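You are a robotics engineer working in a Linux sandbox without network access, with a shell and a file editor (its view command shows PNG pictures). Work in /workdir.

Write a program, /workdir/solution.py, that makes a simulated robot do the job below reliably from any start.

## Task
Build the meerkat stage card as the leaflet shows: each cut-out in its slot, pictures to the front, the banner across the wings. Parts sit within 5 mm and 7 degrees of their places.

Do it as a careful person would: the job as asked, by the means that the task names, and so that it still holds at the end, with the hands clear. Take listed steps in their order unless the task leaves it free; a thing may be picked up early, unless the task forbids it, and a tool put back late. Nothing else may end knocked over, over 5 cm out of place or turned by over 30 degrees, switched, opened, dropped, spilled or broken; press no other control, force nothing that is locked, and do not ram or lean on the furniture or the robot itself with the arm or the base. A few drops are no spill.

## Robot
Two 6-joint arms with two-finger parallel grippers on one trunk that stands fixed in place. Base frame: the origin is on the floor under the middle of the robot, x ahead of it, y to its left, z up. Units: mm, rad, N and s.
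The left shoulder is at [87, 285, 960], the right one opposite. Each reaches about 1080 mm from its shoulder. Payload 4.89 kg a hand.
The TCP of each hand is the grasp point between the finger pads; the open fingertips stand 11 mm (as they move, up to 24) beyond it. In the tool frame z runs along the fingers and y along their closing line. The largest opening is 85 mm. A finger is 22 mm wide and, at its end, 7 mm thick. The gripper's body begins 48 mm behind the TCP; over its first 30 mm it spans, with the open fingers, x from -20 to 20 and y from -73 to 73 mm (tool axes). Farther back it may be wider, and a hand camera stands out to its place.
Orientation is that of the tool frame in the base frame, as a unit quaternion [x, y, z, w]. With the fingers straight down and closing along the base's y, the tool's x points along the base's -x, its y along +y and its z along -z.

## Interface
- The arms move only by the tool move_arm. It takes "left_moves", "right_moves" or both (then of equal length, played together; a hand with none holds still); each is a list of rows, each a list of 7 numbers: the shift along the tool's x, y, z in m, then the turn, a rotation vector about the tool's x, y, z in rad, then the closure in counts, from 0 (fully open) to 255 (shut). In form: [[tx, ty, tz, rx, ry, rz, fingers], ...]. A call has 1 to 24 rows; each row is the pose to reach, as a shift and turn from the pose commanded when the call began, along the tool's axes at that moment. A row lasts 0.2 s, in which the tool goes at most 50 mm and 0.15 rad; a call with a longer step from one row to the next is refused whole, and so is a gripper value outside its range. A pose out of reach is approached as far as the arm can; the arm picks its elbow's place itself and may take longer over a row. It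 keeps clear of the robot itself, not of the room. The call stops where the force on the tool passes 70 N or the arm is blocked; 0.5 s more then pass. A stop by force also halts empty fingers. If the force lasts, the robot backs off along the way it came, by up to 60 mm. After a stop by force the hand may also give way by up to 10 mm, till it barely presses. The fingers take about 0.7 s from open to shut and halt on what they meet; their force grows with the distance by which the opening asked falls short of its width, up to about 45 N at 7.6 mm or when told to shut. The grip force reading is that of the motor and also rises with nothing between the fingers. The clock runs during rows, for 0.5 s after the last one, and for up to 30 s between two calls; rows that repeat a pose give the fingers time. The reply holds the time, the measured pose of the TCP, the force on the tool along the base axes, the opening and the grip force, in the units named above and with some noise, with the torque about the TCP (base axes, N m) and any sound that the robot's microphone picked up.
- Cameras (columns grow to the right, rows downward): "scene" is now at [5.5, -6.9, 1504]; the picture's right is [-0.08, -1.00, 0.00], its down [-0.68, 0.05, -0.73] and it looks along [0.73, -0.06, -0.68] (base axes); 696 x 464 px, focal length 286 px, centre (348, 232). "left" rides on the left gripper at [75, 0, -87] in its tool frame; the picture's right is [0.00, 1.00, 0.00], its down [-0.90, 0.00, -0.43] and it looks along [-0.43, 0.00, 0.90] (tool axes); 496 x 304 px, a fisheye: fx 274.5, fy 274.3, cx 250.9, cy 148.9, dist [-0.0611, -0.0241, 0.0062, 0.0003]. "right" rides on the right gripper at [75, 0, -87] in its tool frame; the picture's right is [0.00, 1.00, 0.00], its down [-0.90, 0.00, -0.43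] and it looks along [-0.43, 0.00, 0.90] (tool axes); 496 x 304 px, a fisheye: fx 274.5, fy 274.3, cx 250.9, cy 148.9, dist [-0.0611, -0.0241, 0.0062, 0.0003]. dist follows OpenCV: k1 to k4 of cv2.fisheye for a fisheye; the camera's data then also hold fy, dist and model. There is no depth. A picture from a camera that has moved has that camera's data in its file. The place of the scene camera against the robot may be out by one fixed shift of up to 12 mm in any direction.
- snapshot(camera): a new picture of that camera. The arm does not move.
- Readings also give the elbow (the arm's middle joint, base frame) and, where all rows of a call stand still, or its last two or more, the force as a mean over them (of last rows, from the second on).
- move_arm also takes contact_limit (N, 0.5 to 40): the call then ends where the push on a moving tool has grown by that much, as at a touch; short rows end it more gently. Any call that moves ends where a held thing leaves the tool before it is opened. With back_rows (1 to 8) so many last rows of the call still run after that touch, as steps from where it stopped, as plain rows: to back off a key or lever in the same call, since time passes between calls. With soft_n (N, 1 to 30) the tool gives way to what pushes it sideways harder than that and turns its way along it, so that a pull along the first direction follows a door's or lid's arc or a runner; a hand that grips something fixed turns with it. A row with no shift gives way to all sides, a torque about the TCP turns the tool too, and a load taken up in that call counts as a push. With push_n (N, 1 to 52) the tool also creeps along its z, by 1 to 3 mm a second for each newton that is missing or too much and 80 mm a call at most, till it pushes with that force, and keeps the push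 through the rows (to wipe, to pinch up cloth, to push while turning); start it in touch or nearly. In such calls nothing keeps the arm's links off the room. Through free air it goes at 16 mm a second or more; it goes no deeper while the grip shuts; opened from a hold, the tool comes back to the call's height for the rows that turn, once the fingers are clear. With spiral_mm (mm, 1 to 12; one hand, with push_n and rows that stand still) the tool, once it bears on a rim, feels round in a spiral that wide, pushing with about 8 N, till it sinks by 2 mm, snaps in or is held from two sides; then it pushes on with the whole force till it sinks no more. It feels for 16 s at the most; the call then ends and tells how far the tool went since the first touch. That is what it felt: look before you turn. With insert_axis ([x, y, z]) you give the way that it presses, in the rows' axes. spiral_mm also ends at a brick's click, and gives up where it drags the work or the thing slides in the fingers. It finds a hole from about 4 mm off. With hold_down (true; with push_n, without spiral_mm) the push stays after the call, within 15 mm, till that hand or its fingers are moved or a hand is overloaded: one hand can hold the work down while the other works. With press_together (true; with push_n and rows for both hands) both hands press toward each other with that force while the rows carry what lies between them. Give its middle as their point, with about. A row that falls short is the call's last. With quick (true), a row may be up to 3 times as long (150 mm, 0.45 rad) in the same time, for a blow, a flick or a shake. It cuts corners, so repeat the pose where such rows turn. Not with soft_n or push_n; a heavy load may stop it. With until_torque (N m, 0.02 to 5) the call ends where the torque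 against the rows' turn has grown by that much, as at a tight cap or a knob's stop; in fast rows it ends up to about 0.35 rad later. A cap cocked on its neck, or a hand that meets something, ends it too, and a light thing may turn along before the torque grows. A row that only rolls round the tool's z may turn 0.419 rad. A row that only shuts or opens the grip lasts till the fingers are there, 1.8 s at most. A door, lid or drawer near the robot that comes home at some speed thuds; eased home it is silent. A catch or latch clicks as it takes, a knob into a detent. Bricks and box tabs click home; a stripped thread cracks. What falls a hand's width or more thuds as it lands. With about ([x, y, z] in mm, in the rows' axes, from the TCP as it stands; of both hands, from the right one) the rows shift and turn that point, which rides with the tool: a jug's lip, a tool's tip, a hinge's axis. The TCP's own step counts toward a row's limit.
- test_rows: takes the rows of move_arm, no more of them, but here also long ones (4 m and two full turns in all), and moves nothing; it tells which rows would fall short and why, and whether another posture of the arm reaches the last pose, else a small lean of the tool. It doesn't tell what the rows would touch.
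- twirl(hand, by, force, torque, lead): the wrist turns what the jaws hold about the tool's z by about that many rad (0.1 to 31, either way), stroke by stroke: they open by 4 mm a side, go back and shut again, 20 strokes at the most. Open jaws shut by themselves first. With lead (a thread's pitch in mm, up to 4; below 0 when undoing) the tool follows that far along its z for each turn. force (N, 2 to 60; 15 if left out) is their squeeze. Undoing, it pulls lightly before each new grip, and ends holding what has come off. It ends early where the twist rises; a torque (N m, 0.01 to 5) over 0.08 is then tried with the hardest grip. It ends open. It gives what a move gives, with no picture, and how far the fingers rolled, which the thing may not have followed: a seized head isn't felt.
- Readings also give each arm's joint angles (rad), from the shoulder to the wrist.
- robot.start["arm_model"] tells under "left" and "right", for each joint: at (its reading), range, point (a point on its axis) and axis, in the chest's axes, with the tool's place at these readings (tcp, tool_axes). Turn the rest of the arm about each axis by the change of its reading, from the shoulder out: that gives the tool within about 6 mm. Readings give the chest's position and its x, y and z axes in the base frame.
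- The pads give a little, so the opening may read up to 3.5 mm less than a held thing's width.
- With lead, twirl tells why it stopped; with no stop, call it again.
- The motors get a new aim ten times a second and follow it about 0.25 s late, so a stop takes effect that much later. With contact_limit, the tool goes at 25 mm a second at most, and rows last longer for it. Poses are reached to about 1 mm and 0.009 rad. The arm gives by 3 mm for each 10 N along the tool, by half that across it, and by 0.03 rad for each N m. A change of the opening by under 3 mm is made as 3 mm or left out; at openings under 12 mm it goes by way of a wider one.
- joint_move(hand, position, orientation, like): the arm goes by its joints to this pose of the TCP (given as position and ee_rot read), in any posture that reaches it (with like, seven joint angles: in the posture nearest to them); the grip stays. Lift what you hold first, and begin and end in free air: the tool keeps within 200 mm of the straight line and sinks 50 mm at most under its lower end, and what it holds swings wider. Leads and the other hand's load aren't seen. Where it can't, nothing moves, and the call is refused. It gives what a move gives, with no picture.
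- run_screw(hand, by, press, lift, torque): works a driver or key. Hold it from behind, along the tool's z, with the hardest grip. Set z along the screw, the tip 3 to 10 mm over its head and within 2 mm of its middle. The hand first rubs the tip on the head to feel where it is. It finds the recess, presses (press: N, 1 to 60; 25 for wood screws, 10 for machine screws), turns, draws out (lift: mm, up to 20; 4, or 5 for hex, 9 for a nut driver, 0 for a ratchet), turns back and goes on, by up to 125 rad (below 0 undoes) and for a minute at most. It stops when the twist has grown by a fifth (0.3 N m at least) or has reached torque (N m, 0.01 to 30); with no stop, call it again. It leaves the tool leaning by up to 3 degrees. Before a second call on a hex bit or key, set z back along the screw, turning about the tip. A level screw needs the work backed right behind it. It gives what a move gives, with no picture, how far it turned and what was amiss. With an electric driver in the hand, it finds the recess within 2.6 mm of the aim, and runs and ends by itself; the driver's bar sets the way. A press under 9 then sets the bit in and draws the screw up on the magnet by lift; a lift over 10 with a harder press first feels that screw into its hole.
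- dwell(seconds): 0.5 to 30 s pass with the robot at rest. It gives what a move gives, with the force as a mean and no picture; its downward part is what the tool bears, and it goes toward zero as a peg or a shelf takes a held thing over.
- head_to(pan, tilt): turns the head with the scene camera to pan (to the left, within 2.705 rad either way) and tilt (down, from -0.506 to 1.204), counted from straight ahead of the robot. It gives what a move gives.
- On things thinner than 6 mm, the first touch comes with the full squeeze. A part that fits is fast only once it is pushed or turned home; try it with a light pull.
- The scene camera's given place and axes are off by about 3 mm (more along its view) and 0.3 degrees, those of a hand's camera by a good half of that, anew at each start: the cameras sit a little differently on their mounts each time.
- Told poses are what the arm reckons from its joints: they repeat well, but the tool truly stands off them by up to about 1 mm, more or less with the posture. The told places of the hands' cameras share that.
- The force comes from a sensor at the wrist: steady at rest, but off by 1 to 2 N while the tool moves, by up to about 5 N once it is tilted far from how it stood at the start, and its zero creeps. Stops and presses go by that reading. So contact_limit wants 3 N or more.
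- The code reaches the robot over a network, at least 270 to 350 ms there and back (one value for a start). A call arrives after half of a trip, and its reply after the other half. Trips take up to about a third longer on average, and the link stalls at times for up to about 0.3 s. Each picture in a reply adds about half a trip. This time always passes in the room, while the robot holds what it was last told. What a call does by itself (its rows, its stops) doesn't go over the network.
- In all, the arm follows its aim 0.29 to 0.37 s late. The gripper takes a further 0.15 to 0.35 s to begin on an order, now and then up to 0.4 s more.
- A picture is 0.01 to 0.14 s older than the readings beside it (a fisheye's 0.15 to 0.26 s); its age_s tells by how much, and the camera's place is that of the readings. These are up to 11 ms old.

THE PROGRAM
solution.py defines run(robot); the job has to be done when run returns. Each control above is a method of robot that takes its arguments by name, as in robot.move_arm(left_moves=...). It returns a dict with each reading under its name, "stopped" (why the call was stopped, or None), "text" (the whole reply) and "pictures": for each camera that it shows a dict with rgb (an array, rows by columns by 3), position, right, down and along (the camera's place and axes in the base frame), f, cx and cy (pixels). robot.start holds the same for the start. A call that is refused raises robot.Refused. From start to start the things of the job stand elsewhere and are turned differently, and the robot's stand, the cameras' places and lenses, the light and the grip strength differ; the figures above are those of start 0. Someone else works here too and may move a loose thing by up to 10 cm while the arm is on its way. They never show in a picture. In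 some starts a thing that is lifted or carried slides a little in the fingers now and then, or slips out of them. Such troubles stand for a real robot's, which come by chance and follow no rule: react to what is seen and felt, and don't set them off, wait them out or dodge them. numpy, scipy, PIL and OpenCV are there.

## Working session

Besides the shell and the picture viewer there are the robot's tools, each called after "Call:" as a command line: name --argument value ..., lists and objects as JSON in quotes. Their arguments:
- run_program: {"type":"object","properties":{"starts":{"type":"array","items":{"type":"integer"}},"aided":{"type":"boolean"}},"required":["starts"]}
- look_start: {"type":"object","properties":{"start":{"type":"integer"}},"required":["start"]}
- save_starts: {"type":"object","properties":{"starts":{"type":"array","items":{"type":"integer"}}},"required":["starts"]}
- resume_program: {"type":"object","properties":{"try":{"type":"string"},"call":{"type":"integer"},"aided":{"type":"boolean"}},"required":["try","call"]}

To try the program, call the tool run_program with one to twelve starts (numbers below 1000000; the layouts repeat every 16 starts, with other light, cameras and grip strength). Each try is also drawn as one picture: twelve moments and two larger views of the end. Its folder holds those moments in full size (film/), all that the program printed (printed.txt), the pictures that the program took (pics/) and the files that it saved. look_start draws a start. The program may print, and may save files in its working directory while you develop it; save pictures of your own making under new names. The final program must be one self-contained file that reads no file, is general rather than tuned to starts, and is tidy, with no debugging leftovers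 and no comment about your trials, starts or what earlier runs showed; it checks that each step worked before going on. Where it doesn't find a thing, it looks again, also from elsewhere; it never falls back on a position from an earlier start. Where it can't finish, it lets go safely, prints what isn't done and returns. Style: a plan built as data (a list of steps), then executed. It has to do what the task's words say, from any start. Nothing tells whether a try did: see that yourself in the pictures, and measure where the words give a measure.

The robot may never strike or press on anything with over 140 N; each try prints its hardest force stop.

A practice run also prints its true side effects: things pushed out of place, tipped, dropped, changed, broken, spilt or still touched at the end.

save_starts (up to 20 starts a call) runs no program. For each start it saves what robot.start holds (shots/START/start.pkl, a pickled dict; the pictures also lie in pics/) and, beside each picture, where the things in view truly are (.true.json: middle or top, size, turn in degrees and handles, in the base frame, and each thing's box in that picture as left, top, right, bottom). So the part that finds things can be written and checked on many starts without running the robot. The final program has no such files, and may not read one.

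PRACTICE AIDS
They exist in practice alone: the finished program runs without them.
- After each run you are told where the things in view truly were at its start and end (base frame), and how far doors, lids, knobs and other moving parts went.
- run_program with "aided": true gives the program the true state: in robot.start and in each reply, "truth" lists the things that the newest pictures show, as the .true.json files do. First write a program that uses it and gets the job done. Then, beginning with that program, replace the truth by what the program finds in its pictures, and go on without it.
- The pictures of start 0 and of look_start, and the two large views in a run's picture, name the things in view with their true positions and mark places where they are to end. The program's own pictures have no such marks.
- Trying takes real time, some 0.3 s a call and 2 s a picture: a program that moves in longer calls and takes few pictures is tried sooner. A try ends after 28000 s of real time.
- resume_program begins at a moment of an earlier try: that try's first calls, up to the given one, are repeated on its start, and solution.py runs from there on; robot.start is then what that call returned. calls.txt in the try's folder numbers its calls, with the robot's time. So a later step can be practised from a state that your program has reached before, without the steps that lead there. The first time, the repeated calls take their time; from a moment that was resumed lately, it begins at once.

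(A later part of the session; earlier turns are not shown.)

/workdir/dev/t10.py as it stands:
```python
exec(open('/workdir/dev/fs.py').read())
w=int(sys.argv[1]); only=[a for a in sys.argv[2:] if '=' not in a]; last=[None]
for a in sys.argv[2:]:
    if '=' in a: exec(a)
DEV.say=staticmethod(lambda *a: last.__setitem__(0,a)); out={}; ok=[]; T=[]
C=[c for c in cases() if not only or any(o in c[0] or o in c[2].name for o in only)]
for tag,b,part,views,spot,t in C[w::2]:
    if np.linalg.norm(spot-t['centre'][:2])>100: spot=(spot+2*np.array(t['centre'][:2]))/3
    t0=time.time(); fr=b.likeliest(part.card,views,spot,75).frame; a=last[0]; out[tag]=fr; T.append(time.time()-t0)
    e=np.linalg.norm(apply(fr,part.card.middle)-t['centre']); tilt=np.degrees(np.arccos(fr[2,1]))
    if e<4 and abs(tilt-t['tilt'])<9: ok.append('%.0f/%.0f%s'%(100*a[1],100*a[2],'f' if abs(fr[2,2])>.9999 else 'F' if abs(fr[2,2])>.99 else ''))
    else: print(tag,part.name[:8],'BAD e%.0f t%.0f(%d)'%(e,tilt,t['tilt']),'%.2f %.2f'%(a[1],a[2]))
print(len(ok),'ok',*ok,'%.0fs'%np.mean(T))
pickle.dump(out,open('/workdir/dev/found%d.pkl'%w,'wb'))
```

```bash
cd /workdir && cat src/d_arm.py src/e_stage.py
```

```text
# --------------------------------------------------------------------- arms

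LATE_ROWS = 4           # a move ends about this many rows after a card has left the fingers


class Trouble(Exception):
    """Something did not go as planned."""


class NoWay(Trouble):
    """A move was not begun, for want of room or reach."""


def distance(a, b):
    return np.linalg.norm(a[:3, 3] - b[:3, 3])


class Arm:
    def __init__(self, robot, side):
        self.robot, self.side = robot, side
        self.outward = 1 if side == "left" else -1
        self.links = Linkage(robot.start, side)
        self.reach, self.base = self.links.reach, self.links.base
        self.rest = pose(self.base + (500, 30 * self.outward, 90), FINGERS_DOWN)
        self.mount = np.eye(4)          # the camera's true pose against its told one
        self.offset = np.zeros(3)       # makes its positions agree with the other arm's
        self.white = PLINTH_TINT        # how this camera sees the plinth's top
        self.opening = WIDE
        self.part = None
        self._read(robot.start)

    def _read(self, reply):
        axes = Rotation.from_quat(reply[f"{self.side}_ee_rot"]).as_matrix()
        self.tool = pose(reply[f"{self.side}_position"] + self.offset, axes)
        self.force = np.array(reply[f"{self.side}_force"])
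        self.gap = reply[f"{self.side}_finger_gap"]

    def play(self, poses, **options):
        """Goes through the poses, one a row.  Tells whether a contact_limit ended it."""
        closure = 255 * (1 - self.opening / WIDE)
        for first in range(0, len(poses), 24):
            batch = poses[first:first + 24]
            steps = [inverse(self.tool) @ goal for goal in batch]
            rows = [np.hstack([step[:3, 3] / 1000, turn_of(step), closure]).tolist() for step in steps]
            try:
                reply = self.robot.move_arm(**{f"{self.side}_moves": rows}, **options)
            except self.robot.Refused as refusal:
                raise Trouble(f"a move of the {self.side} arm was refused: {refusal}") from None
            self._read(reply)
            DEV.moved(self, batch, options, reply)  #DEV
            if self.part and self.gap < THICKNESS / 2:
                part, passed = self.part, poses[:first + 1 + np.argmin([distance(self.tool, goal) for goal in batch])]
                part.lose(passed[-LATE_ROWS:][0] @ inverse(part.hold.grip))
                raise Trouble(f"the {part.name} slipped out of the fingers")
            if reply["stopped"] and options:
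                return True
            if reply["stopped"] or distance(self.tool, batch[-1]) > 8:
                raise Trouble(f"the {self.side} arm did not get through: {reply['stopped'] or 'it fell short'}")
        return False

    def go(self, *goals, stride=35.0, **options):
        """Goes along straight lines, with a short rest at each corner."""
        poses, start = [], self.tool
        for goal in goals:
            poses += line(start, goal, np.clip(distance(start, goal) / 3, min(stride, 4), stride)) + [goal]
            start = goal
        return self.play(poses + [start], **options)

    def nudge(self, way, rows=1):
        self.play([pose(way * (k + 1) / rows) @ self.tool for k in range(rows)] + [pose(way) @ self.tool] * 2)

    def set_opening(self, opening):
        if opening != self.opening:
            self.opening = opening
            self.play([self.tool])

    def within_reach(self, tool):
        """The pose, drawn toward the shoulder as far as is needed."""
        inward = (self.base - tool[:3, 3]) * (1, 1, 0)
        for share in np.arange(0, 0.5, 0.01):
            if self.reach(pose(share * inward) @ tool) > 20:
                break
        return pose(share * inward) @ tool


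@dataclass(eq=False)
class Hold:
    arm: Arm
    grip: np.ndarray        # the tool's pose in the card's frame
    merit: float = 0.0
    width: float = THICKNESS
    vantages: list = field(default_factory=list)     # the poses from which the other hand has looked at it

    @property
    def by_edges(self):
        return self.width > THICKNESS


@dataclass(eq=False)
class Part:
    name: str
    card: Card
    place: np.ndarray           # its frame in the plinth's, once it is set up
    home: np.ndarray = None     # its frame in the rack
    frame: np.ndarray = None    # where it is while it is neither held nor set up, if known
    lost_at: np.ndarray = None  # its middle when it was last known
    hold: Hold = None
    fallen: bool = False
    tried: list = field(default_factory=list)   # the tool poses of tries to pick it up after a fall
    set_up: bool = False

    @property
    def depth(self):
        """How far it goes into its slot; the banner's notches and those of the wings add up."""
        return TAB_DEPTH if self.card.shape.tab else TAB_DEPTH + WING_NOTCH

    @property
    def lift(self):
        return self.depth + HOVER

    def leave(self, frame):
        if self.hold:
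            self.hold.arm.part = None
        self.hold, self.frame = None, frame

    def take(self, hold):
        self.leave(None)
        self.hold, hold.arm.part = hold, self

    def lose(self, frame):
        self.leave(None)
        self.lost_at = apply(frame, self.card.middle)


# ------------------------------------------------ what is known, and planning

HOVER = 16.0            # a card is drawn clear of a slot, and held over one, by this much
LEAST_ROOM = 2.5        # between the hand and anything else, at a slot
AMPLE_ROOM = 7.0
RUN_UP = 45.0           # the last stretch to a card that is not in a slot is straight along the fingers
TRAVEL_ROOMS = (14.0, 7.0, 3.0)
ARM_GIRTH = 100.0       # the middles of the two arms stay this far apart
NARROW_HAND = hand_boxes(NARROW)


class Stage:
    """Where everything is, and the ways of the hands among it."""

    def __init__(self, robot):
        self.robot = robot
        self.arms = [Arm(robot, "left"), Arm(robot, "right")]
        self.parts = [Part(name, CARDS[name], upright(*place, angle)) for name, place, angle in LEAFLET]
        self.plinth = None
        self.level = -np.inf        # the height of the plinth's and the racks' tops
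        self.racks = []
        self.watcher = None         # the arm whose camera looks at the card that the other one holds

    def other(self, arm):
        return self.arms[arm is self.arms[0]]

    def goal(self, part):
        return self.plinth @ part.place

    def where(self, part):
        if part.hold:
            return part.hold.arm.tool @ inverse(part.hold.grip)
        return self.goal(part) if part.set_up else part.frame

    def cloud(self, without=(), hands=()):
        """Points all over the cut-outs and these hands."""
        clouds = [apply(self.where(part), part.card.cloud) for part in self.parts
                  if part not in without and self.where(part) is not None]
        clouds += [hand_cloud(arm.tool, arm.gap) for arm in hands]
        return np.vstack([NOTHING] + clouds)

    def boards(self):
        return zip([self.plinth, *self.racks], [PLINTH_SIZE, *RACK_SIZES])

    def ground(self, points):
        """The height of the board, the table or the leaflet's top under each point."""
        def over(frame, size):
            return (np.abs(apply(inverse(frame), points)[:, :2]) < np.divide(size, 2)).all(1)

        width, height, behind = BACKDROP
        on_board = np.any([over(*board) for board in self.boards()], 0)
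        at_leaflet = over(self.plinth @ shift(0, PLINTH_SIZE[1] / 2 + behind + 200), (width, 400))
        return self.level - BOARD_HEIGHT * ~on_board + height * at_leaflet

    def board_points(self, inset=0.0):
        """Points all over the boards, this far inside them."""
        points = []
        for frame, size in self.boards():
            size = np.subtract(size, 2 * inset)
            rim, _ = edge_points(rectangle(*size), 5)
            points += [apply(frame, group) for group in (lattice(*size) - inset * UP, flat(rim, -7), flat(rim, -13))]
        return np.vstack(points)

    def surroundings(self, part):
        """Points over everything but the table that a hand may meet near this part."""
        width, height, behind = BACKDROP
        leaflet = self.plinth @ upright(0, PLINTH_SIZE[1] / 2 + behind, height / 2 - BOARD_HEIGHT)
        return np.vstack([self.cloud([part]), self.board_points(), apply(leaflet, lattice(width, height))])

    def look(self, arm):
        picture = self.robot.snapshot(camera=arm.side)["pictures"][arm.side]
        DEV.looked(self, arm, picture)  #DEV
        view = View(picture, arm.mount, arm.white, self.cloud(self.parts, self.arms))
        view.frame = pose(arm.offset) @ view.frame
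        return view

    # Ways

    def elbow_room(self, arm, tool, other_tool):
        spines = arm.links.spine(tool), self.other(arm).links.spine(other_tool)
        return np.linalg.norm(spines[0][:, None] - spines[1], axis=2).min() - ARM_GIRTH

    def arm_room(self, arm, tool, cloud):
        """Between the wrist and forearm and the things on the table."""
        spine = arm.links.spine(tool)[-30:]
        return min(spine[:, 2].min() - self.level, np.linalg.norm(spine[:, None] - cloud[::4], axis=2).min()) - 75

    def route(self, arm, goal):
        """The corners of the shortest free way among those that rise and draw back at either end."""
        cloud = self.cloud([arm.part], [self.other(arm)])
        bodies = [(np.eye(4), hand_boxes(max(arm.opening, arm.gap)))]
        if arm.part:
            bodies.append((inverse(arm.part.hold.grip), arm.part.card.box))

        def room_at(tool):
            return min([clearance(tool @ frame, boxes, cloud, self.level) for frame, boxes in bodies]
                       + [self.elbow_room(arm, tool, self.other(arm).tool)])

        def free(a, b):
            """Near the ends of the way, the room may dwindle to what there is."""
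            return np.allclose(a, b) or arm.reach(b) > 1 and all(
                arm.reach(tool) > 1 and room_at(tool) >= min(
                    [wanted] + [room + 0.12 * distance(tool, end) for end, room in ends])
                for tool in line(a, b, 12))

        def exits(tool):
            for out in [lifted(tool, rise) for rise in (30, 70, 130)] + [tool @ shift(n=-50), tool]:
                if free(tool, out):
                    yield [tool, out]
                    for back in (pose((-130, 0, 0)) @ out, pose((-130, 0, 70)) @ out):
                        if free(out, back):
                            yield [tool, out, back]

        ends = [(arm.tool, min(1.5, room_at(arm.tool) - 1.5)), (goal, 1.5)]
        for wanted in TRAVEL_ROOMS:
            if free(arm.tool, goal):
                return [goal]
            routes = [out + back[::-1] for out, back in product(exits(arm.tool), exits(goal))]
            for corners in sorted(routes, key=lambda route: sum(map(distance, route, route[1:]))):
                if all(map(free, corners, corners[1:])):
                    return [b for a, b in zip(corners, corners[1:]) if not np.allclose(a, b)]
        raise NoWay(f"the {arm.side} hand has no free way")

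    def travel(self, arm, goal):
        arm.go(*self.route(arm, goal))

    def park(self, arm):
        if distance(arm.tool, arm.rest) > 20:
            self.travel(arm, arm.rest)

    # Holds

    def working_room(self, part, hold, frames, cloud):
        """The hand's least room as it comes down to the card at each of these frames."""
        if hold.by_edges and frames:
            return 0
        tools = [lifted(frame @ hold.grip, height) for height in np.linspace(0, part.lift, 4) for frame in frames]
        room = min([AMPLE_ROOM] + [2 + hold.arm.reach(tool) / 5 for tool in tools[::-1][:len(frames)]])
        for tool in tools:
            if room >= LEAST_ROOM:
                room = min(room, clearance(tool, NARROW_HAND, cloud, self.level))
        return room

    def serving(self, part, holds, frames, only_best=False):
        """Those of the holds that work at these frames, with less merit where they are cramped."""
        cloud, found = self.cloud([part]), []
        for hold in holds:
            if only_best and any(other.merit >= hold.merit for other in found):
                break
            room = self.working_room(part, hold, frames, cloud)
            if room >= LEAST_ROOM:
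                found.append(Hold(hold.arm, hold.grip, hold.merit - 0.5 * (AMPLE_ROOM - room), hold.width))
        return sorted(found, key=lambda hold: -hold.merit)

    def all_holds(self, grips, arms):
        return [Hold(arm, grip, merit, width) for merit, grip, width in grips for arm in arms]

    def meeting(self, part, giver, taker):
        """The card's frame for a hand-over before the plinth, or None if these holds can't meet."""
        left, right = sorted((giver, taker), key=lambda hold: -hold.arm.outward)
        a, b = left.grip[:3, 2], right.grip[:3, 2]
        pads = [apply(hold.grip, (0, 0, 14)) for hold in (giver, taker)]
        crowded = np.linalg.norm(pads[0] - pads[1]) < 26 and not giver.by_edges
        if giver.arm is taker.arm or taker.by_edges or crowded or not -0.45 < a @ b < 0.55:
            return None
        axes = Rotation.align_vectors([(0, -1, -1), (0, 1, -1)], [a, b])[0].as_matrix()
        middle = apply(self.plinth, (0, -PLINTH_SIZE[1] / 2 - 30, 125))
        frame = pose(middle - axes @ np.mean(pads, 0), axes)
        backward = frame[0, 2] > 0.5 and not part.fallen
        if backward or min(hold.arm.reach(frame @ hold.grip) for hold in (giver, taker)) < 15:
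            return None
        hand = hand_cloud(giver.grip, giver.arm.gap if giver is part.hold else giver.width + PLAY)
        return frame if clearance(taker.grip, NARROW_HAND, hand) > 4.5 else None

    def best_hold(self, part, holds, frames=()):
        """Of the holds that work at these frames, the best that works at the part's place too,
        else the best from which the part can be handed on to such a hold."""
        goal = self.goal(part)
        direct = self.serving(part, holds, [*frames, goal], only_best=True)
        if direct:
            return direct[0]
        last = self.serving(part, self.all_holds(part.card.grips, self.arms), [goal])
        pairs = product(self.serving(part, holds, frames), last)
        for first, second in sorted(pairs, key=lambda pair: -pair[0].merit - pair[1].merit):
            if self.meeting(part, first, second) is not None:
                return first
        raise NoWay(f"there is no way to bring the {part.name} to its place")

    def next_hold(self, part):
        """The other hand's hold, for a hand-over."""
        for grips in (part.card.grips, part.card.grips_all_round):
            with suppress(NoWay):
                return self.best_hold(part, [hold for hold in self.all_holds(grips, [self.other(part.hold.arm)])
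                                             if self.meeting(part, part.hold, hold) is not None])
        raise NoWay(f"the other hand can't take over the {part.name}")

    def rescue_hold(self, part):
        """A hold on a fallen part: with the hand as upright and as free as may be, and not tried before."""
        cloud = self.surroundings(part)
        near = cloud[np.linalg.norm(cloud - apply(part.frame, part.card.middle), axis=1) < 300]

        def room_for(hold):
            tool, hand = part.frame @ hold.grip, hand_boxes(hold.width + PLAY)
            room = clearance(tool @ shift(n=-RUN_UP), hand, near, self.level) - 2
            for station in (tool, tool @ shift(n=-20), lifted(tool, 25), lifted(tool, 60)):
                if room < 1 or hold.arm.reach(station) < 15:
                    return 0
                room = min(room, clearance(station, hand, near, self.level - BOARD_HEIGHT))
            return room * (self.arm_room(hold.arm, tool, cloud) > 0)

        holds = []
        for merit, grip, width in part.card.grips_all_round:
            tool = part.frame @ grip
            tried = sum(distance(tool, old) < 12 and np.trace(tool[:3, :3].T @ old[:3, :3]) > 2.7 for old in part.tried)
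            if tool[2, 2] < -0.25:
                holds += [Hold(arm, grip, merit + 3 * min(-tool[2, 2], 0.85) - 2 * tried, width) for arm in self.arms]
        rooms = ((hold, room_for(hold)) for hold in sorted(holds, key=lambda hold: -hold.merit))
        holds = list(islice((Hold(hold.arm, hold.grip, hold.merit - 0.4 * max(0, AMPLE_ROOM - room), hold.width)
                             for hold, room in rooms if room >= 1), 80))
        if not holds:
            raise NoWay(f"the fingers can't get at the {part.name} where it lies")
        best = max(holds, key=lambda hold: hold.merit)
        for margin in (0.7, 2):
            with suppress(NoWay):
                return self.best_hold(part, sorted((hold for hold in holds if hold.merit > best.merit - margin),
                                                   key=lambda hold: -hold.merit))
        return best

    def watch_pose(self, arm, part, frame):
        """A free pose from which this hand's camera sees the card's face well; a new one for each try."""
        carrier = self.other(arm)
        stations = [carrier.tool, frame @ part.hold.grip]
        cloud = np.vstack([self.cloud()] + [hand_cloud(tool, NARROW) for tool in stations])
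        blockers = self.cloud([part], [self.other(arm)])[::2]
        points = apply(self.where(part), flat(part.card.whole.points[::4], THICKNESS / 2))
        target = apply(frame, (0, min(25, part.card.high[1] / 2) + part.lift / 2, 0))
        choices = []
        for heading, elevation, span in product(range(-60, 61, 20), (20, 35, 50), (190, 230, 280, 340)):
            tool = looking_at(target, heading, elevation, span)
            sight = (tool @ CAMERA)[:3, 2]
            facing = abs(sight @ frame[:3, 2]) / np.hypot(*sight[:2])
            cost = np.arccos(min(facing, 1)) + span / 250 + abs(elevation - 35) / 60 + heading * arm.outward / 600
            choices.append((cost + sum(distance(tool, old) < 60 for old in part.hold.vantages), tool))
        best, least = None, np.inf
        for cost, tool in sorted(choices, key=lambda choice: choice[0]):
            if (cost < least and arm.reach(tool) > 15
                    and min(self.elbow_room(arm, tool, station) for station in stations) > 16
                    and clearance(tool, hand_boxes(WIDE), cloud, self.level) > 16):
                cost += 2 * hidden((tool @ CAMERA)[:3, 3], points, blockers).mean()
                if cost < least:
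                    best, least = tool, cost
        if best is None:
            raise NoWay(f"the {arm.side} hand can't get a look at the {part.name}")
        return best
```

```bash
cd /workdir && cat src/f_job.py
```

```text
# ------------------------------------------------------------ finding things

PLINTH_SPREAD = (5, 5, 1, 3, 3, 20)
IN_PLANE_SPREAD = (5, 5, 0.3, 0, 0, 50)
FREE_SPREAD = (3, 3, 3, 80, 80, 80)
HEADROOM = 145.0        # over the boards, for a hand that passes over things not yet found
ROUND_VIEWS = [(0, 42), (-40, 50), (-115, 68), (0, 80), (115, 68), (40, 50)]       # heading, elevation
SEARCHES = [((0, 0), 0.7), ((-90, 0), 0.65), ((0, 110), 0.6), ((0, -110), 0.55), ((90, 0), 0.5)]    # shift, score


class Finder(Stage):
    """Learns from pictures where things are."""

    def find_boards(self):
        """Finds the plinth and the racks with the head's camera."""
        for arm in self.arms:
            self.park(arm)
        for pan, tilt in ((0, 0.75), (0.35, 0.75), (-0.35, 0.75), (0, 1.0), (0, 0.5)):
            self.robot.head_to(pan=pan, tilt=tilt)
            self.robot.dwell(seconds=0.5)
            views = [View(self.robot.snapshot(camera="scene")["pictures"]["scene"], white=PLINTH_TINT)]
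            ahead = shift(angle=-np.pi / 2)
            sweep = Sweep(views, ahead, (-550, 350), (550, 1250), 5, np.arange(560, 941, 20))
            guess = sweep.best(BARE_PLINTH, degrees(40, 5))
            plinth, _ = fit(views, BARE_PLINTH, guess.frame, (10, 10, 20, 0, 0, 50), (3, 2, 1.5))
            sweep = Sweep(views, plinth.frame, (-700, -400), (700, 400), 4)
            racks = [sweep.best(pattern, degrees(40, 2.5)) for pattern in RACKS]
            DEV.say("boards", plinth.score, plinth.frame[:3, 3], [(r.score, r.frame[:3, 3]) for r in racks])  #DEV
            if plinth.score > 0.6 and min(rack.score for rack in racks) > 0.45:
                self.plinth, self.level = plinth.frame, plinth.frame[2, 3]
                self.racks = [rack.frame for rack in racks]
                return
        raise Trouble("the plinth and the racks are not in sight")

    def tour(self, arm, poses):
        """Views from those of the poses that the hand can get to."""
        self.park(self.other(arm))
        views = []
        for tool in poses:
            lowest = clearance(tool, hand_boxes(WIDE), NOTHING, self.level + HEADROOM)
            with suppress(NoWay):
                self.travel(arm, arm.within_reach(lifted(tool, max(0, -lowest))))
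                arm.set_opening(WIDE)
                views.append(self.look(arm))
        if len(views) < 3:
            raise NoWay(f"the {arm.side} hand can't get enough views")
        return views

    def nearest_arm(self, point):
        return min(self.arms, key=lambda arm: np.linalg.norm(arm.base - point))

    def calibrate(self, arm):
        """Learns how the hand's camera sits on its mount, from views of the plinth."""
        stations = ((0, 20, 0, 45), (0, 0, 0, 65), (0, -20, -90, 65), (50, -20, -60, 42),
                    (60, -60, -90, 85), (0, -30, 90, 65), (90, -40, 30, 60))
        views = self.tour(arm, [
            looking_at(apply(self.plinth, (u * -arm.outward, v, 0)), heading * arm.outward, elevation, 270)
            for u, v, heading, elevation in stations])
        guess = search_near(views[:2], BARE_PLINTH, self.plinth, 40, degrees(6, 1), 2, np.arange(-30, 31, 3))
        plinth, _ = fit(views, PLINTH, guess.frame, (5, 5, 5, 0, 0, 20), (6, 4))
        plinth, mount = fit(views, PLINTH, plinth.frame, (5, 5, 5, 1, 1, 20), (4, 3, 2, 1.5), (1.5, 1.5, 2, 3, 3, 3))
        DEV.say("calibration", arm.side, guess.score, plinth.score, DEV.diff(levelled(self.plinth), plinth.frame), plinth.frame[:3, 3], DEV.diff(np.eye(4), mount))  #DEV
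        if plinth.score < 0.6:
            self.find_boards()
            raise Trouble(f"the {arm.side} camera doesn't show the plinth where it was expected")
        if arm is self.arms[0]:
            self.plinth, self.level = levelled(plinth.frame), plinth.frame[2, 3]
            self.racks = [levelled(rack, self.level) for rack in self.racks]
        else:
            arm.offset = self.plinth[:3, 3] - plinth.frame[:3, 3]
            arm.tool = pose(arm.offset) @ arm.tool
        top = views[1].pixels(apply(plinth.frame, flat(PLINTH.inner)))
        arm.mount, arm.white = mount, tint_of(np.median(views[1].colours(top[None])[0], 0))

    # Cut-outs in the racks

    def scan_rack(self, index, step_back):
        """Pictures a rack from the front and the sides, and draws the views onto its upright planes."""
        rack, (width, depth) = self.racks[index], RACK_SIZES[index]
        views = self.tour(self.nearest_arm(rack[:3, 3]), [
            looking_at(apply(rack, (0, 70 - depth / 2 - step_back, 30)), heading, elevation, 300)
            for heading, elevation in ((-25, 40), (0, 33), (25, 40), (0, 50))])
        guess = search_near(views, RACKS[index], rack, 30, degrees(4, 1), 2.5)
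        rack = self.racks[index] = fit(views, RACKS[index], guess.frame, (5, 5, 0, 0, 0, 20))[0].frame
        return views, Sweep(views, rack @ upright(0, 0), (-width / 2 - 16, -6), (width / 2 + 16, 128), 2,
                            np.arange(5 - depth / 2, depth / 2 - 5, 2.5))

    def find_in_racks(self, step_back):
        scans = [self.scan_rack(index, step_back) for index in range(len(self.racks))]
        for (_, sweep), part in product(scans, self.parts):
            if part.home is not None:
                sweep.forget(part.card.standing, part.home)
        for part in (part for part in self.parts if part.home is None):
            pattern = part.card.standing
            guess, views, sweep = max(((sweep.best(pattern, rows=(0, 0)), views, sweep) for views, sweep in scans),
                                      key=lambda entry: entry[0].score)
            match, _ = fit(views, pattern, guess.frame, (3, 0.4, 3, 3, 3, 2), (3, 2, 1.5))
            DEV.say("found", part.name, guess.score, match.score, match.frame[:3, 3])  #DEV
            if guess.score > 0.45 and match.score > 0.55:
                part.home = part.frame = match.frame
                sweep.forget(pattern, part.home)

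    def find_parts(self):
        """Finds the cut-outs in the racks, and gives like ones the nearer of their places."""
        for step_back in (0, -60, 50):
            self.find_in_racks(step_back)
            missing = [part.name for part in self.parts if part.home is None]
            if not missing:
                break
        else:
            raise Trouble(f"not found in the racks: {', '.join(missing)}")
        for a, b in zip(self.parts, self.parts[1:]):
            if a.name == b.name and (a.home - b.home)[:3, 3] @ (self.goal(a) - self.goal(b))[:3, 3] < 0:
                a.home, b.home = a.frame, b.frame = b.home, a.home

    # The plinth and the card at hand

    def plinth_in(self, view):
        """The plinth's frame as this view has it; the plinth is loose and may have shifted."""
        guess, cards = levelled(self.plinth, self.level), self.cloud()
        pattern = plinth_pattern([entry for entry, part in zip(LEAFLET, self.parts) if not part.set_up])
        match, _ = fit([view], pattern, guess, PLINTH_SPREAD, (5, 3, 1.5), blockers=cards)
        DEV.say("plinth", match.score, DEV.diff(guess, match.frame))  #DEV
        DEV.keep(f"{DEV.calls:03}_plinth", (view, [p.set_up for p in self.parts], guess, match.frame, cards))  #DEV
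        if match.score < 0.55:
            guess = search_near([view], BARE_PLINTH, guess, 120, degrees(30, 1.5), 2, tint_weight=0.3).frame
            other, _ = fit([view], pattern, guess, PLINTH_SPREAD, blockers=apply(guess @ inverse(self.plinth), cards))
            match = max(match, other, key=lambda match: match.score)
            DEV.say("plinth again", other.score, DEV.diff(self.plinth, other.frame))  #DEV
        if match.score < 0.45:
            raise Trouble("the plinth is not in sight")
        return match.frame

    def look_at_plinth(self, arm):
        """A view whose camera is placed by the plinth that it shows."""
        view = self.look(arm)
        view.frame = self.plinth @ inverse(self.plinth_in(view)) @ view.frame
        return view

    def card_in(self, views, part, pattern, frame, spread=IN_PLANE_SPREAD, window=14):
        """Where the views have the card, which is about in the plane of this frame and within window of it."""
        guess = search_near(views, pattern, frame, window, degrees(window + 2, 2), 1.0)
        match, _ = fit(views, pattern, guess.frame, spread, (3, 2, 1.5), blockers=self.cloud([part]))
        DEV.say("card", part.name, guess.score, match.score, DEV.diff(frame, match.frame))  #DEV
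        DEV.keep(f"{DEV.calls:03}_{part.name}", (views, part.name, frame, match.frame, self.plinth, self.cloud([part])))  #DEV
        return match

    def measure_grip(self, part, view):
        """Learns how the card sits in the fingers."""
        hold, frame = part.hold, self.where(part)
        measure = partial(self.card_in, [view], part, part.card.side_toward(view.frame, frame), frame,
                          FREE_SPREAD if hold.by_edges else IN_PLANE_SPREAD)
        match = measure()
        if match.score < 0.6:
            match = max(match, measure(window=50), key=lambda match: match.score)
        if match.score < 0.4:
            raise Trouble(f"the {part.name} can't be made out in the fingers")
        moved = inverse(frame) @ match.frame
        hold.grip = inverse(moved if hold.by_edges else levelled(moved, 0)) @ hold.grip

    def in_place(self, part, frame):
        error = inverse(self.goal(part)) @ frame
        return np.linalg.norm(error[:2, 3]) < 4 and abs(turn_of(error)[2]) < np.radians(5)

    # A cut-out that has been lost

    def look_round(self, spot, swing=0, span=270):
        spot = np.append(spot[:2], self.level)
        return self.tour(self.nearest_arm(spot), [
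            looking_at(spot, heading + swing, elevation, span) for heading, elevation in ROUND_VIEWS])

    def find_in_slots(self, part, views):
        """Tells whether the part has dropped into its slot in the rack or in the plinth."""
        for frame in (part.home, self.goal(part)):
            frontal = [view for view in views if part.card.shows_face(view.frame, frame, 80)
                       and view.shows(view.pixels(apply(frame, part.card.middle)), 30)]
            if len(frontal) > 1:
                match = self.card_in(frontal, part, part.card.standing, frame)
                if match.score > 0.65 and distance(match.frame, frame) < 8:
                    part.frame, part.set_up, part.fallen = match.frame, self.in_place(part, match.frame), False
                    return True
        return False

    def fit_fallen(self, card, views, guess):
        """Fits the card's outline; one that lies all but flat on a board or the table is laid quite flat."""
        boards = self.board_points(5)
        blockers = np.vstack([self.cloud(), boards[np.linalg.norm(boards - apply(guess, card.middle), axis=1) < 130]])
        match, _ = fit(views, card.outline, guess, FREE_SPREAD, (3, 2, 1.5), blockers=blockers)
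        normal, middle = match.frame[:3, 2] * np.sign(match.frame[2, 2]), apply(match.frame, card.middle)
        lying = np.median(self.ground(apply(match.frame, card.cloud))) + THICKNESS / 2
        if normal[2] > 0.96 and abs(middle[2] - lying) < 5:
            laid = pose((*middle[:2], lying), turn(np.cross(normal, UP)) @ match.frame[:3, :3]) @ pose(-card.middle)
            laid, _ = fit(views, card.outline, laid, (3, 3, 1, 0, 0, 80), (3, 2, 1.5), blockers=blockers)
            if laid.score > match.score - 0.1:
                return Match(lifted(laid.frame, lying - laid.frame[2, 3]), laid.score)
        return match

    def scenery(self, spot):
        rims = [apply(frame, flat(edge_points(rectangle(*size), 6)[0], height))
                for height in (-BOARD_HEIGHT, 0) for frame, size in self.boards()]
        slots = [apply(part.home, flat([(u, 0) for u in np.linspace(-0.5, 0.5, 25) * part.card.shape.tab]))
                 for part in self.parts]
        table = flat(edge_points(rectangle(500, 500, *spot), 10)[0], self.level - BOARD_HEIGHT)
        return Scenery(np.vstack([self.cloud(), apply(self.plinth, flat(PLINTH.points)), *rims, *slots]),
                       self.board_points(5), [table, *rims], self.ground)

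    def likeliest(self, card, views, spot, radius, guesses=()):
        """The frame of the card, lying in any way near the spot, that best explains what is new in the views."""
        size = np.max(card.high - card.low)
        low = np.append(spot - radius - size / 2, self.level - BOARD_HEIGHT - 6)
        high = np.append(spot + radius + size / 2, self.level + min(size, 125) + 25)
        space = Space(views, card, low, high, self.scenery(spot))
        matches = [self.fit_fallen(card, views, guess) for guess in [*guesses, *space.guesses()[:14]]]
        best = max((Match(match.frame, space.support_of(match.frame) + match.score / 2) for match in matches),
                   key=lambda match: match.score)
        DEV.say("!! guess", space.support_of(best.frame), 2 * (best.score - space.support_of(best.frame)), apply(best.frame, card.middle), best.frame[2, :3])  #DEV
        return Match(space.right_way_round(best.frame), best.score) if card.shape.plain else best

    def find(self, part):
        """Looks for a lost part: where it was last known, then all round, ever less choosy."""
        if part.hold or part.frame is not None:
            return
        for arm in self.arms:
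            if np.linalg.norm(arm.tool[:3, 3] - part.lost_at) < 250:
                with suppress(NoWay):
                    self.travel(arm, lifted(arm.tool, 50))
        matches = []
        for way, enough in SEARCHES:
            spot = part.lost_at[:2] + way
            views = self.look_round(spot)
            DEV.keep(f"{DEV.calls:03}_search", (views, part.name, spot, self.plinth, self.racks, [(p.name, self.where(p), p.set_up, p.home) for p in self.parts], DEV.truth))  #DEV
            if self.find_in_slots(part, views):
                return
            guess = self.likeliest(part.card, views, spot, 75)
            if guess.score > 0.4:
                spot = apply(guess.frame, part.card.middle)[:2]
                views = self.look_round(spot, 12, 230)
                matches.append(self.likeliest(part.card, views, spot, 35, [guess.frame]))
                DEV.say("!! true", DEV.true(part.name))  #DEV
                DEV.keep(f"{DEV.calls:03}_second", (views, part.name, spot, self.plinth, self.racks, [(p.name, self.where(p), p.set_up, p.home) for p in self.parts], DEV.truth))  #DEV
            if any(match.score > enough for match in matches):
                part.frame, part.fallen = max(matches, key=lambda match: match.score).frame, True
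                return
        raise Trouble(f"the {part.name} is nowhere to be seen")


# -------------------------------------------------------- handling a cut-out

SLOT_STEPS = [1] * 2 + [-1] * 5 + [1] * 7 + [-1] * 9
WING_OFFSETS = [2.5, -2.5, 4, -4]


class Builder(Finder):
    """Moves the cut-outs."""

    def watch(self, part, frame):
        """Brings the free hand's camera before the card."""
        self.watcher = self.other(part.hold.arm)
        self.watcher.set_opening(WIDE)
        part.hold.vantages.append(self.watch_pose(self.watcher, part, frame))
        self.travel(self.watcher, part.hold.vantages[-1])

    def sink_beside(self, hold):
        """Lowers the poised fingertips past the card's edges, or onto what it lies on."""
        arm, poised = hold.arm, hold.arm.tool
        arm.go(poised @ shift(n=POISE + 5), stride=1.2, contact_limit=4)
        hold.grip = hold.grip @ inverse(poised) @ arm.tool

    def grasp(self, part, hold, clear):
        """Goes from the pose clear of the card to the grip, and tells whether the fingers shut on it."""
        arm = hold.arm
        arm.set_opening(hold.width + PLAY)
        self.travel(arm, clear)
        if not arm.go(self.where(part) @ hold.grip, stride=5, contact_limit=8):
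            if hold.by_edges:
                self.sink_beside(hold)
            with suppress(Trouble):     # a card that springs away stops the call
                arm.set_opening(SHUT)
            if abs(arm.gap - hold.width) < (4.5 if hold.by_edges else 1.5):
                part.take(hold)
                return True
        arm.set_opening(hold.width + PLAY)
        arm.go(clear, stride=8)
        return False

    def take(self, part):
        """Draws the part from its slot, or picks it up where it has fallen."""
        if part.hold:
            return
        frame = part.frame
        if part.fallen:
            hold = self.rescue_hold(part)
            part.tried.append(frame @ hold.grip)
            clear = frame @ hold.grip @ shift(n=-RUN_UP)
            rise = self.level + 2 * HOVER - apply(frame, part.card.cloud)[:, 2].min()
        else:
            nearest = self.nearest_arm(frame[:3, 3])
            hold = self.best_hold(part, self.all_holds(part.card.grips, [nearest, self.other(nearest)]), [frame])
            clear, rise = lifted(frame @ hold.grip, part.lift), part.lift
        DEV.hold("take", part, hold)  #DEV
        self.park(self.other(hold.arm))
        if not self.grasp(part, hold, clear):
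            part.lose(frame)
            raise Trouble(f"the fingers missed the {part.name}")
        hold.arm.go(lifted(hold.arm.tool, max(rise, HOVER)), stride=6)

    def pass_on(self, part):
        """Hands the part over until a hand holds it so that it can be put in its place."""
        for _ in range(5):
            giver = part.hold
            if self.serving(part, [giver], [self.goal(part)]):
                return
            taker = self.next_hold(part)
            DEV.hold("pass", part, taker)  #DEV
            self.park(taker.arm)
            self.travel(giver.arm, self.meeting(part, giver, taker) @ giver.grip)
            if not giver.by_edges:
                self.watch(part, self.where(part))
            self.measure_grip(part, self.look(giver.arm if giver.by_edges else self.watcher))
            if clearance(taker.grip, NARROW_HAND, hand_cloud(giver.grip, giver.arm.gap)) < LEAST_ROOM:
                continue
            if not self.grasp(part, taker, self.where(part) @ taker.grip @ shift(n=-RUN_UP)):
                raise Trouble(f"the {taker.arm.side} hand missed the {part.name}")
            giver.arm.set_opening(giver.width + PLAY)
            giver.arm.go(giver.arm.tool @ shift(n=-RUN_UP), stride=10)
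            self.park(giver.arm)
        raise Trouble(f"no hand has a hold with which to place the {part.name}")

    def line_up(self, part):
        """Holds the part over its slot, as both hands' cameras see it."""
        for attempt in range(4):
            aim = self.goal(part) @ part.hold.grip
            self.travel(part.hold.arm, lifted(aim, part.lift))
            if not attempt:
                self.watch(part, self.goal(part))
            self.plinth = self.plinth_in(self.look(part.hold.arm))
            self.measure_grip(part, self.look_at_plinth(self.watcher))
            if distance(aim, self.goal(part) @ part.hold.grip) < 4:
                return
        raise Trouble(f"the {part.name} doesn't stay over its slot")

    def lower(self, arm, goal, force):
        """Sinks straight down till it meets this force, and tells the height left over the goal."""
        arm.go(lifted(arm.tool, goal[2, 3] - arm.tool[2, 3] - 1.5), stride=1.2, contact_limit=force)
        DEV.say("  lowered to", arm.tool[2, 3] - goal[2, 3], arm.force[2])  #DEV
        return arm.tool[2, 3] - goal[2, 3]

    def feel_for_slot(self, arm, goal, normal):
        """If the tab lands on the rim, slides it to and fro under a light press; tells the height left."""
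        unloaded = arm.force[2]
        height = self.lower(arm, goal, 3)
        for step in SLOT_STEPS:
            if height < TAB_DEPTH - 3.5:
                break
            arm.nudge(step * normal)
            if arm.force[2] - unloaded < 1.5:
                height = self.lower(arm, goal, 3)
        for force in (4, 6):
            if 2 < height < TAB_DEPTH - 3.5:
                height = self.lower(arm, goal, force)
        return height

    def feel_for_wings(self, arm, goal, along):
        """A wing may lean out of its notch's reach: tries the banner a little to either side."""
        height = self.lower(arm, goal, 3)
        for offset in WING_OFFSETS:
            if height < 2:
                break
            arm.go(pose(offset * along) @ lifted(goal, height + 2), stride=2)
            height = self.lower(arm, goal, 5)
        if height < 2 and distance(arm.tool, goal) > 2:
            arm.go(lifted(goal, height), stride=1.5)
        return height

    def insert(self, part):
        arm, card = part.hold.arm, self.goal(part)
        goal = card @ part.hold.grip
        arm.go(lifted(goal, part.depth + 3), stride=5)
        if part.card.shape.tab:
            height = self.feel_for_slot(arm, goal, card[:3, 2])
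        else:
            height = self.feel_for_wings(arm, goal, card[:3, 0])
        if height > 3:
            arm.go(lifted(arm.tool, part.lift - height), stride=5)
            raise Trouble(f"the {part.name} doesn't go into its slot")
        part.leave(card)
        arm.set_opening(NARROW)
        arm.go(lifted(arm.tool, part.lift), stride=8)

    def confirm(self, part):
        """Checks in a picture that the part stands in its place."""
        pattern = part.card.standing if part.card.shape.tab else part.card.whole
        match = self.card_in([self.look_at_plinth(self.watcher)], part, pattern, self.goal(part))
        if match.score < 0.4 or not self.in_place(part, match.frame):
            part.lose(self.goal(part))
            raise Trouble(f"the {part.name} doesn't stand in its place")
        part.set_up = True

    def put_down(self, part):
        """Lowers a held part onto the table before the plinth and lets go of it."""
        arm = part.hold.arm
        above = pose(apply(self.plinth, (0, -PLINTH_SIZE[1] / 2 - 50, 0)),
                     turn((0, 0, attitude(arm.tool)[2])) @ FINGERS_DOWN)
        lowest = apply(above @ inverse(part.hold.grip), part.card.cloud)[:, 2].min()
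        above = lifted(above, self.level + 50 - lowest)
        self.travel(arm, above)
        arm.go(lifted(above, -90), stride=4, contact_limit=4)
        part.lose(self.where(part))
        arm.set_opening(min(WIDE, arm.gap + 3 * PLAY))
        arm.go(above, stride=10)

    def withdraw(self):
        for arm in sorted(self.arms, key=lambda arm: arm.tool[0, 3]):
            if not arm.part:
                self.park(arm)

    def recover(self, let_go):
        """After trouble with a part in hand, takes the free hand out of the way."""
        for part in (part for part in self.parts if part.hold):
            with suppress(Trouble):
                self.park(self.other(part.hold.arm))
                if let_go:
                    self.put_down(part)
```

```bash
cd /workdir && cat src/g_plan.py src/z_dev.py && cat dev/build.py dev/res.py dev/ed.py && ls dev && ls && ls runs 2>/dev/null | tail -30
```

```text
# ----------------------------------------------------------------- the plan

@dataclass
class Step:
    aim: str
    actions: list       # each checks its own result and raises Trouble; all can be begun again
    tries: int = 3
    part: Part = None   # the step is over as soon as this part is set up


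def make_plan(builder):
    handling = [builder.find, builder.take, builder.pass_on, builder.line_up, builder.insert, builder.confirm]
    return [
        Step("find the plinth and the racks", [builder.find_boards]),
        *[Step(f"calibrate the {arm.side} camera", [partial(builder.calibrate, arm)]) for arm in builder.arms],
        Step("find the cut-outs", [builder.find_parts], 2),
        *[Step(f"set up the {part.name}", [partial(action, part) for action in handling], 8, part)
          for part in builder.parts],
        Step("take the hands clear", [builder.withdraw]),
    ]


def carry_out(step, builder):
    """Tells whether the step got done within its tries."""
    troubles = []
    while len(troubles) < step.tries:
        try:
            for action in step.actions:
                if not (step.part and step.part.set_up):
                    action()
            return True
        except Trouble as trouble:
            print(f"{step.aim}: {trouble}")
            DEV.say("TROUBLE", trouble)  #DEV
            troubles.append(str(trouble))
            builder.recover(let_go=troubles.count(troubles[-1]) % 3 == 0 or len(troubles) == step.tries)
    return False


def run(robot):
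    robot = DEV.wrap(robot)  #DEV
    builder = Builder(robot)
    DEV.builder = builder  #DEV
    plan = make_plan(builder)
    for number, step in enumerate(plan):
        if DEV.SABOTAGE and step.part:  #DEV
            step.tries = 5  #DEV
            carry_out(step, builder) or DEV.say("!! GIVEN UP", step.aim)  #DEV
            if not step.part.hold: continue  #DEV
            return  #DEV
        if not carry_out(step, builder):
            with suppress(Trouble):
                builder.withdraw()
            print("Not done:", "; ".join(step.aim for step in plan[number:]))
            return
    print("The stage card is built.")


import pickle, time
np.set_printoptions(precision=2, suppress=True, linewidth=220)
class DEV:
    log = []; t = 0; calls = 0; truth = None; pics = 0
    @staticmethod
    def say(*a):
        DEV.write('[%d %ds]' % (DEV.calls, DEV.t), *[round(float(x), 2) if isinstance(x, (float, np.floating)) else x for x in a])
    @staticmethod
    def write(*a):
        with open('dev.txt', 'a') as f: print(*a, file=f)
    @staticmethod
    def diff(a, b):
        d = inverse(a) @ b; return np.r_[d[:3, 3], turn_of(d) * 1000]
    @staticmethod
    def moved(arm, batch, options, reply):
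        DEV.calls += 1; DEV.t = reply['t']
        e = np.r_[arm.tool[:3, 3] - batch[-1][:3, 3], turn_of(arm.tool @ inverse(batch[-1])) * 1000]
        DEV.write('      mv', arm.side[0], len(batch), arm.tool[:3, 3].round(1), 'err', e.round(1), 'f', arm.force, 'gap', arm.gap, options or '', (reply['stopped'] or '')[:90],
                  *[l for l in reply['text'].split('\n') if 'sound' in l or 'short' in l])
    @staticmethod
    def looked(stage, arm, picture):
        DEV.calls += 1
    SPARE = (); SABOTAGE = 0.0; KEEP = ('search', 'second')
    @staticmethod
    def true(name):
        return [[x['centre'], x['yaw'], x['tilt']] for x in (DEV.truth or []) if {'meerkat pup': 'pup', 'low dune': 'low d'}.get(name, name.split()[0]) in x['name']]
    @staticmethod
    def wrap(robot):
        rng = np.random.default_rng(int(np.asarray(robot.start['pictures']['scene']['rgb']).sum()))
        done = {}
        class W:
            def __getattr__(s, n): return getattr(robot, n)
            def snapshot(s, **k):
                r = robot.snapshot(**k); DEV.truth = r.get('truth'); return r
            def move_arm(s, **k):
                key = [n for n in k if n.endswith('_moves')][0]; rows = k[key]
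                arm = DEV.builder.arms[key[0] == 'r']
                if arm.part and len(k) == 1 and len(rows) > 6 and np.linalg.norm(rows[-1][:3]) > 0.07 and arm.part.name not in DEV.SPARE and not done.get(arm.part) and DEV.builder.other(arm).opening > 0 and rng.random() < DEV.SABOTAGE:
                    done[arm.part] = 1; n = min(rng.integers(3, len(rows), 2)); rows = [list(r) for r in rows[:n]]
                    for r in rows[-2:]: r[6] = max(0, 255 * (1 - (arm.gap + 14) / 85))
                    rows += rows[-1:]
                    robot.move_arm(**{key: rows}); DEV.say('!! sabotage', arm.part.name); DEV.calls += 1
                    return robot.move_arm(**{key: [[0, 0, 0, 0, 0, 0, 255]]})
                return robot.move_arm(**k)
        return W()
    @staticmethod
    def keep(name, thing):
        def plain(x):
            if isinstance(x, View): d = dict(vars(x)); d['image'] = np.uint8(d['image']); d['blockers'] = np.float32(d['blockers']); return ('view', d)
            if isinstance(x, (list, tuple)): return [plain(y) for y in x]
            return x
        if not DEV.KEEP or name.split('_')[-1] in DEV.KEEP: pickle.dump(plain(thing), open('k_%s.pkl' % name.replace(' ', '_'), 'wb'))
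    @staticmethod
    def hold(what, part, hold):
        g = hold.grip
        if part.fallen and what == 'take': DEV.say('!! rescue width', hold.width, 'fingers', (part.frame @ g)[:3, 2], 'tips', apply(g, (0, 0, 24)))
        DEV.say('==', what, part.name, hold.arm.side, 'lean', round(np.degrees(np.arctan2(g[0, 2], -g[1, 2]))), 'tips', apply(g, (0, 0, 24))[:2].round(1), 'cam', np.sign(g[0, 0]), 'merit', hold.merit)
import glob,sys
final='--final' in sys.argv
t=''.join(open(f).read() for f in sorted(glob.glob('/workdir/src/*.py')) if not(final and 'z_dev' in f))
if final: t=''.join(l for l in t.splitlines(True) if not l.rstrip().endswith('#DEV'))
for a in sys.argv[1:]:
    if '=' in a and not final: t+='DEV.'+a+'\n'
open('/workdir/solution.py','w').write(t); compile(t,'solution.py','exec'); print(len(t.splitlines()),'lines')
# summary of a run: python3 dev/res.py 014 [all]  (only parts with events unless 'all')
import sys,glob,re
for d in sorted(glob.glob('/workdir/runs/%s*'%sys.argv[1])):
    try: L=open(d+'/dev.txt').read().split('\n')
    except: continue
    lines=[''];last=None;name=None
    for l in L:
        if '== ' in l:
            m=re.search(r'\[(\d+) .*== (\w+) (.*) (left|right) lean (\S+) .*merit (\S+)',l)
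            if m[3]!=name: lines.append('\n  '+m[3][:9]+':'); name=m[3]
            t=' <%s %s %s %s>'%(m[1],m[2],m[4][0],m[5])
            if not lines[-1].endswith(t): lines[-1]+=t
        elif 'lowered' in l: lines[-1]+=' v%.0f'%float(l.split()[-2])
        elif '] card' in l:
            m=re.search(r'(\S+) (\S+) \[([^\]]*)\]$',l); x=[float(t) for t in m[3].split()]; lines[-1]+=' (%s %.0f %.0f %.0f)'%(m[2],x[0],x[1],x[5])
        elif 'TROUBLE' in l or 'again' in l or '!!' in l:
            t=re.sub(r'\s+',' ',re.sub(r'^\[.*?\] ','',l)).replace('TROUBLE the ','T:').replace('!! ','')
            t=re.sub(r'(\d\d+)\.\d*',r'\1',t)
            if t!=last: lines[-1]+=' **'+l.split()[0][1:]+' '+t[:120]
            last=t
        elif ' mv ' in l and ('sound' in l or 'blocked' in l): lines[-1]+=' {'+l[l.index('gap'):][:130]+'}'
    print('#',d.split('/')[-1],[l for l in L if l.startswith('[')][-1].split(']')[0],''.join(l[:1500] for l in lines if '**' in l or '{' in l or 'all' in sys.argv))
def sub(path,*pairs):
    path='/workdir/src/'+path
    s=open(path).read()
    for a,b in zip(pairs[::2],pairs[1::2]):
        assert s.count(a)==1,(path,a,s.count(a)); s=s.replace(a,b)
    open(path,'w').write(s)
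build.py
cal0.pkl
cal1.py
cam.py
drops.pkl
dry.py
ed.py
found0.pkl
found1.pkl
fs.py
ld.py
lib0.py
lib1.py
mk.py
plan0.py
res.py
shapes0.py
snap.py
src_bak1
src_bak2
t1.py
t10.py
t11.py
t12.py
t13.py
t2.py
t3.py
t4.py
t5.py
t6.py
t7.py
t8.py
t9.py
trace.py
tt.sh
v1.py
v2.py
v3.py
x_drop.py
x_guard.py
dev
pics
runs
shots
solution.py
src
start0
014_start4
014_start6
015_start0
015_start4
015_start6
016_start24
016_start25
016_start27
016_start29
016_start30
016_start37
017_start40
017_start41
017_start43
017_start45
018_start48
018_start52
018_start54
019_start56
019_start57
019_start58
019_start61
020_start64
020_start69
020_start70
020_start73
021_start65
021_start69
021_start70
021_start73
```

```bash
cd /workdir && cat dev/fs.py dev/tt.sh dev/v3.py dev/t13.py; grep -l "plinth again" runs/*/dev.txt; grep -h "plinth again" runs/*/dev.txt | head; ls runs/021_start69 | head -50; ls runs/021_start69/pics | wc -l
```

```text
# finder test set: list of cases with a Builder restored
exec(open('/workdir/dev/ld.py').read())
exec([l for l in open('/workdir/dev/dry.py') if l.startswith('NOM')][0])
class RB: start=pickle.load(open('/workdir/shots/0/start.pkl','rb'))
DEV.say=staticmethod(lambda *a:None); DEV.keep=staticmethod(lambda *a:None); DEV.write=staticmethod(lambda *a:None)
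def restore(pl,racks,parts):
    b=Builder(RB); b.plinth,b.racks,b.level=pl,racks,pl[2,3]; used={}
    for p,e in zip(b.parts,parts):
        p.frame,p.set_up=e[1],e[2]
        k=used[p.name]=used.get(p.name,-1)+1; x,y=NOM[p.name][k]
        p.home=e[3] if len(e)>3 else shift(x+pl[0,3]-820,y+pl[1,3],pl[2,3],-np.pi/2)@upright(0,0)
    for a in b.arms: a.tool=a.rest
    return b
KEY={'sky':'sky','high dune':'high','low dune':'low dune','trotting meerkat':'trott','standing meerkat':'standing','meerkat pup':'pup'}
def truth_of(tr,name,spot):
    c=[x for x in (tr or []) if KEY.get(name,name) in x['name']]
    if not c: return None
    x=min(c,key=lambda x:np.linalg.norm(np.array(list(x.values())[1][:2])-spot[:2])); return x
def cases(pats=('016*/k_drop*','01[89]*/k_*_search','0[2-9]*/k_*_search'),every=False):
    seen=set()
    for pat in pats:
        for f in sorted(glob.glob('/workdir/runs/%s.pkl'%pat)):
            run=f.split('/')[3]; key=f.split('/k_')[1][:-4]; d=kept(run,key)
            if 'drop' in key:
                views,k,lost,pl,racks,parts,tr=d; name=parts[k][0]; spot=lost[:2,3]
            else:
                views,name,spot,pl,racks,parts,tr=d; k=[i for i,e in enumerate(parts) if e[0]==name and e[1] is None][0]
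            b=restore(pl,racks,parts); t=truth_of(tr,name,spot)
            if t is not None:
                m=np.array(t['centre']); 
                if np.linalg.norm(m[:2]-b.parts[k].home[:2,3])<5 or np.linalg.norm(m[:2]-b.goal(b.parts[k])[:2,3])<5: continue
                sig=(run,name,tuple(np.round(m/12)))
                if sig in seen and not every: continue
                seen.add(sig)
            yield run[:3]+'_'+run[9:]+'_'+key[:3].replace('dro',key[4:]),b,b.parts[k],views,spot,t
cd /workdir; export OMP_NUM_THREADS=1 OPENBLAS_NUM_THREADS=1
(python3 dev/t10.py 0 "$@" > /tmp/a0 2>&1 & python3 dev/t10.py 1 "$@" > /tmp/a1 2>&1; wait); cat /tmp/a0 /tmp/a1
# python3 dev/v3.py run key [key...] : crops of kept search views round the truth
exec(open('/workdir/dev/fs.py').read())
rows=[]
for a in sys.argv[1:]:
    run,key,*H=a.split(':'); H=int(H[0]) if H else 90
    views,name,spot,pl,racks,parts,tr=kept(run+'*',key+'*'); t=truth_of(tr,name,spot); c=np.array(t['centre'],float) if t else np.r_[spot,760]
    row=[]
    for v in views[:6]:
        q=np.int32(np.clip(v.pixels(c),(H,H),(496-H,304-H)))
        row.append(cv2.resize(np.uint8(v.image[q[1]-H:q[1]+H,q[0]-H:q[0]+H])[::-1,::-1],(240,240),interpolation=cv2.INTER_CUBIC))
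    while len(row)<6: row.append(row[0]*0)
    rows.append(np.hstack(row))
save('a',np.vstack(rows))
exec(open('/workdir/dev/fs.py').read())
F={**pickle.load(open('dev/found0.pkl','rb')),**pickle.load(open('dev/found1.pkl','rb'))}
w=int(sys.argv[1])
for tag,b,part,views,spot,t in list(cases())[w::2]:
    if sys.argv[2:] and not any(o in tag for o in sys.argv[2:]): continue
    fr=F[tag]; part.frame=fr; part.fallen=True; t0=time.time()
    if np.linalg.norm(apply(fr,part.card.middle)-t['centre'])>6: continue
    try:
        h=b.rescue_hold(part); tool=fr@h.grip; t1=time.time(); ar=b.arm_room(h.arm,tool,b.surroundings(part))
        part.take(h); h.arm.gap=h.width; n=0
        try:
            while not b.serving(part,[h],[b.goal(part)]) and n<5:
                h=b.next_hold(part); n+=1; m0=part.hold if n==1 else m0; part.take(h); h.arm.gap=3
        except NoWay: n='NOCHAIN'
        if n in (0,'NOCHAIN'): m0=h
        s='w%.0f t%.0f m%.1f a%.0f >%s'%(m0.width,np.degrees(np.arccos(min(1,-tool[2,2]))),m0.merit,ar,n)
    except NoWay as e: s='NOWAY'
    print(tag[4:],part.name[:5],'s%.0f'%np.degrees(np.arccos(min(1,abs(fr[2,2])))),s,'%.0fs'%(time.time()-t0),end=' | ',flush=True)
runs/012_start9/dev.txt
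runs/014_start13/dev.txt
runs/014_start4/dev.txt
runs/015_start0/dev.txt
runs/015_start6/dev.txt
runs/021_start69/dev.txt
[175 451s] plinth again 1.0 [ 3.67 -0.6  -3.02 -1.1  -1.11 -1.14]
[193 494s] plinth again 0.53 [ 0.43  0.02 -0.47  0.31  0.35 -1.11]
[198 500s] plinth again 0.56 [-0.27  0.08  0.42 -0.12 -0.24  0.53]
[120 305s] plinth again 0.65 [ 0.63  0.39 -0.46 -1.32 -0.48  1.71]
[200 506s] plinth again 0.44 [ 0.13  0.18 -0.03  1.12 -0.29  2.77]
[203 510s] plinth again 0.44 [ 0.07  0.18 -0.11  1.01 -0.35  2.44]
[102 260s] plinth again 0.66 [ 0.27  0.13  0.03 -0.41 -1.17  1.1 ]
[224 555s] plinth again 0.0 [ -11.25 -125.16   -0.1    -0.25   -0.25   -2.05]
[227 559s] plinth again 0.05 [ -11.94 -125.17   -0.11   -0.24   -0.21   -1.58]
[197 477s] plinth again 0.0 [ -39.25 -125.61    0.09   -0.27   -0.41   -0.91]
calls.txt
dev.txt
film
film.png
k_148_search.pkl
k_160_second.pkl
k_181_search.pkl
k_193_second.pkl
k_260_search.pkl
k_281_search.pkl
k_293_second.pkl
k_343_search.pkl
k_364_search.pkl
k_376_second.pkl
k_388_search.pkl
k_400_second.pkl
k_422_search.pkl
k_434_second.pkl
k_446_search.pkl
k_458_second.pkl
k_479_search.pkl
k_491_second.pkl
k_503_search.pkl
k_515_second.pkl
k_536_search.pkl
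k_548_second.pkl
k_560_search.pkl
k_572_second.pkl
k_584_search.pkl
k_596_second.pkl
k_724_search.pkl
k_736_second.pkl
k_825_search.pkl
k_837_second.pkl
pics
printed.txt
solution.py
514
```

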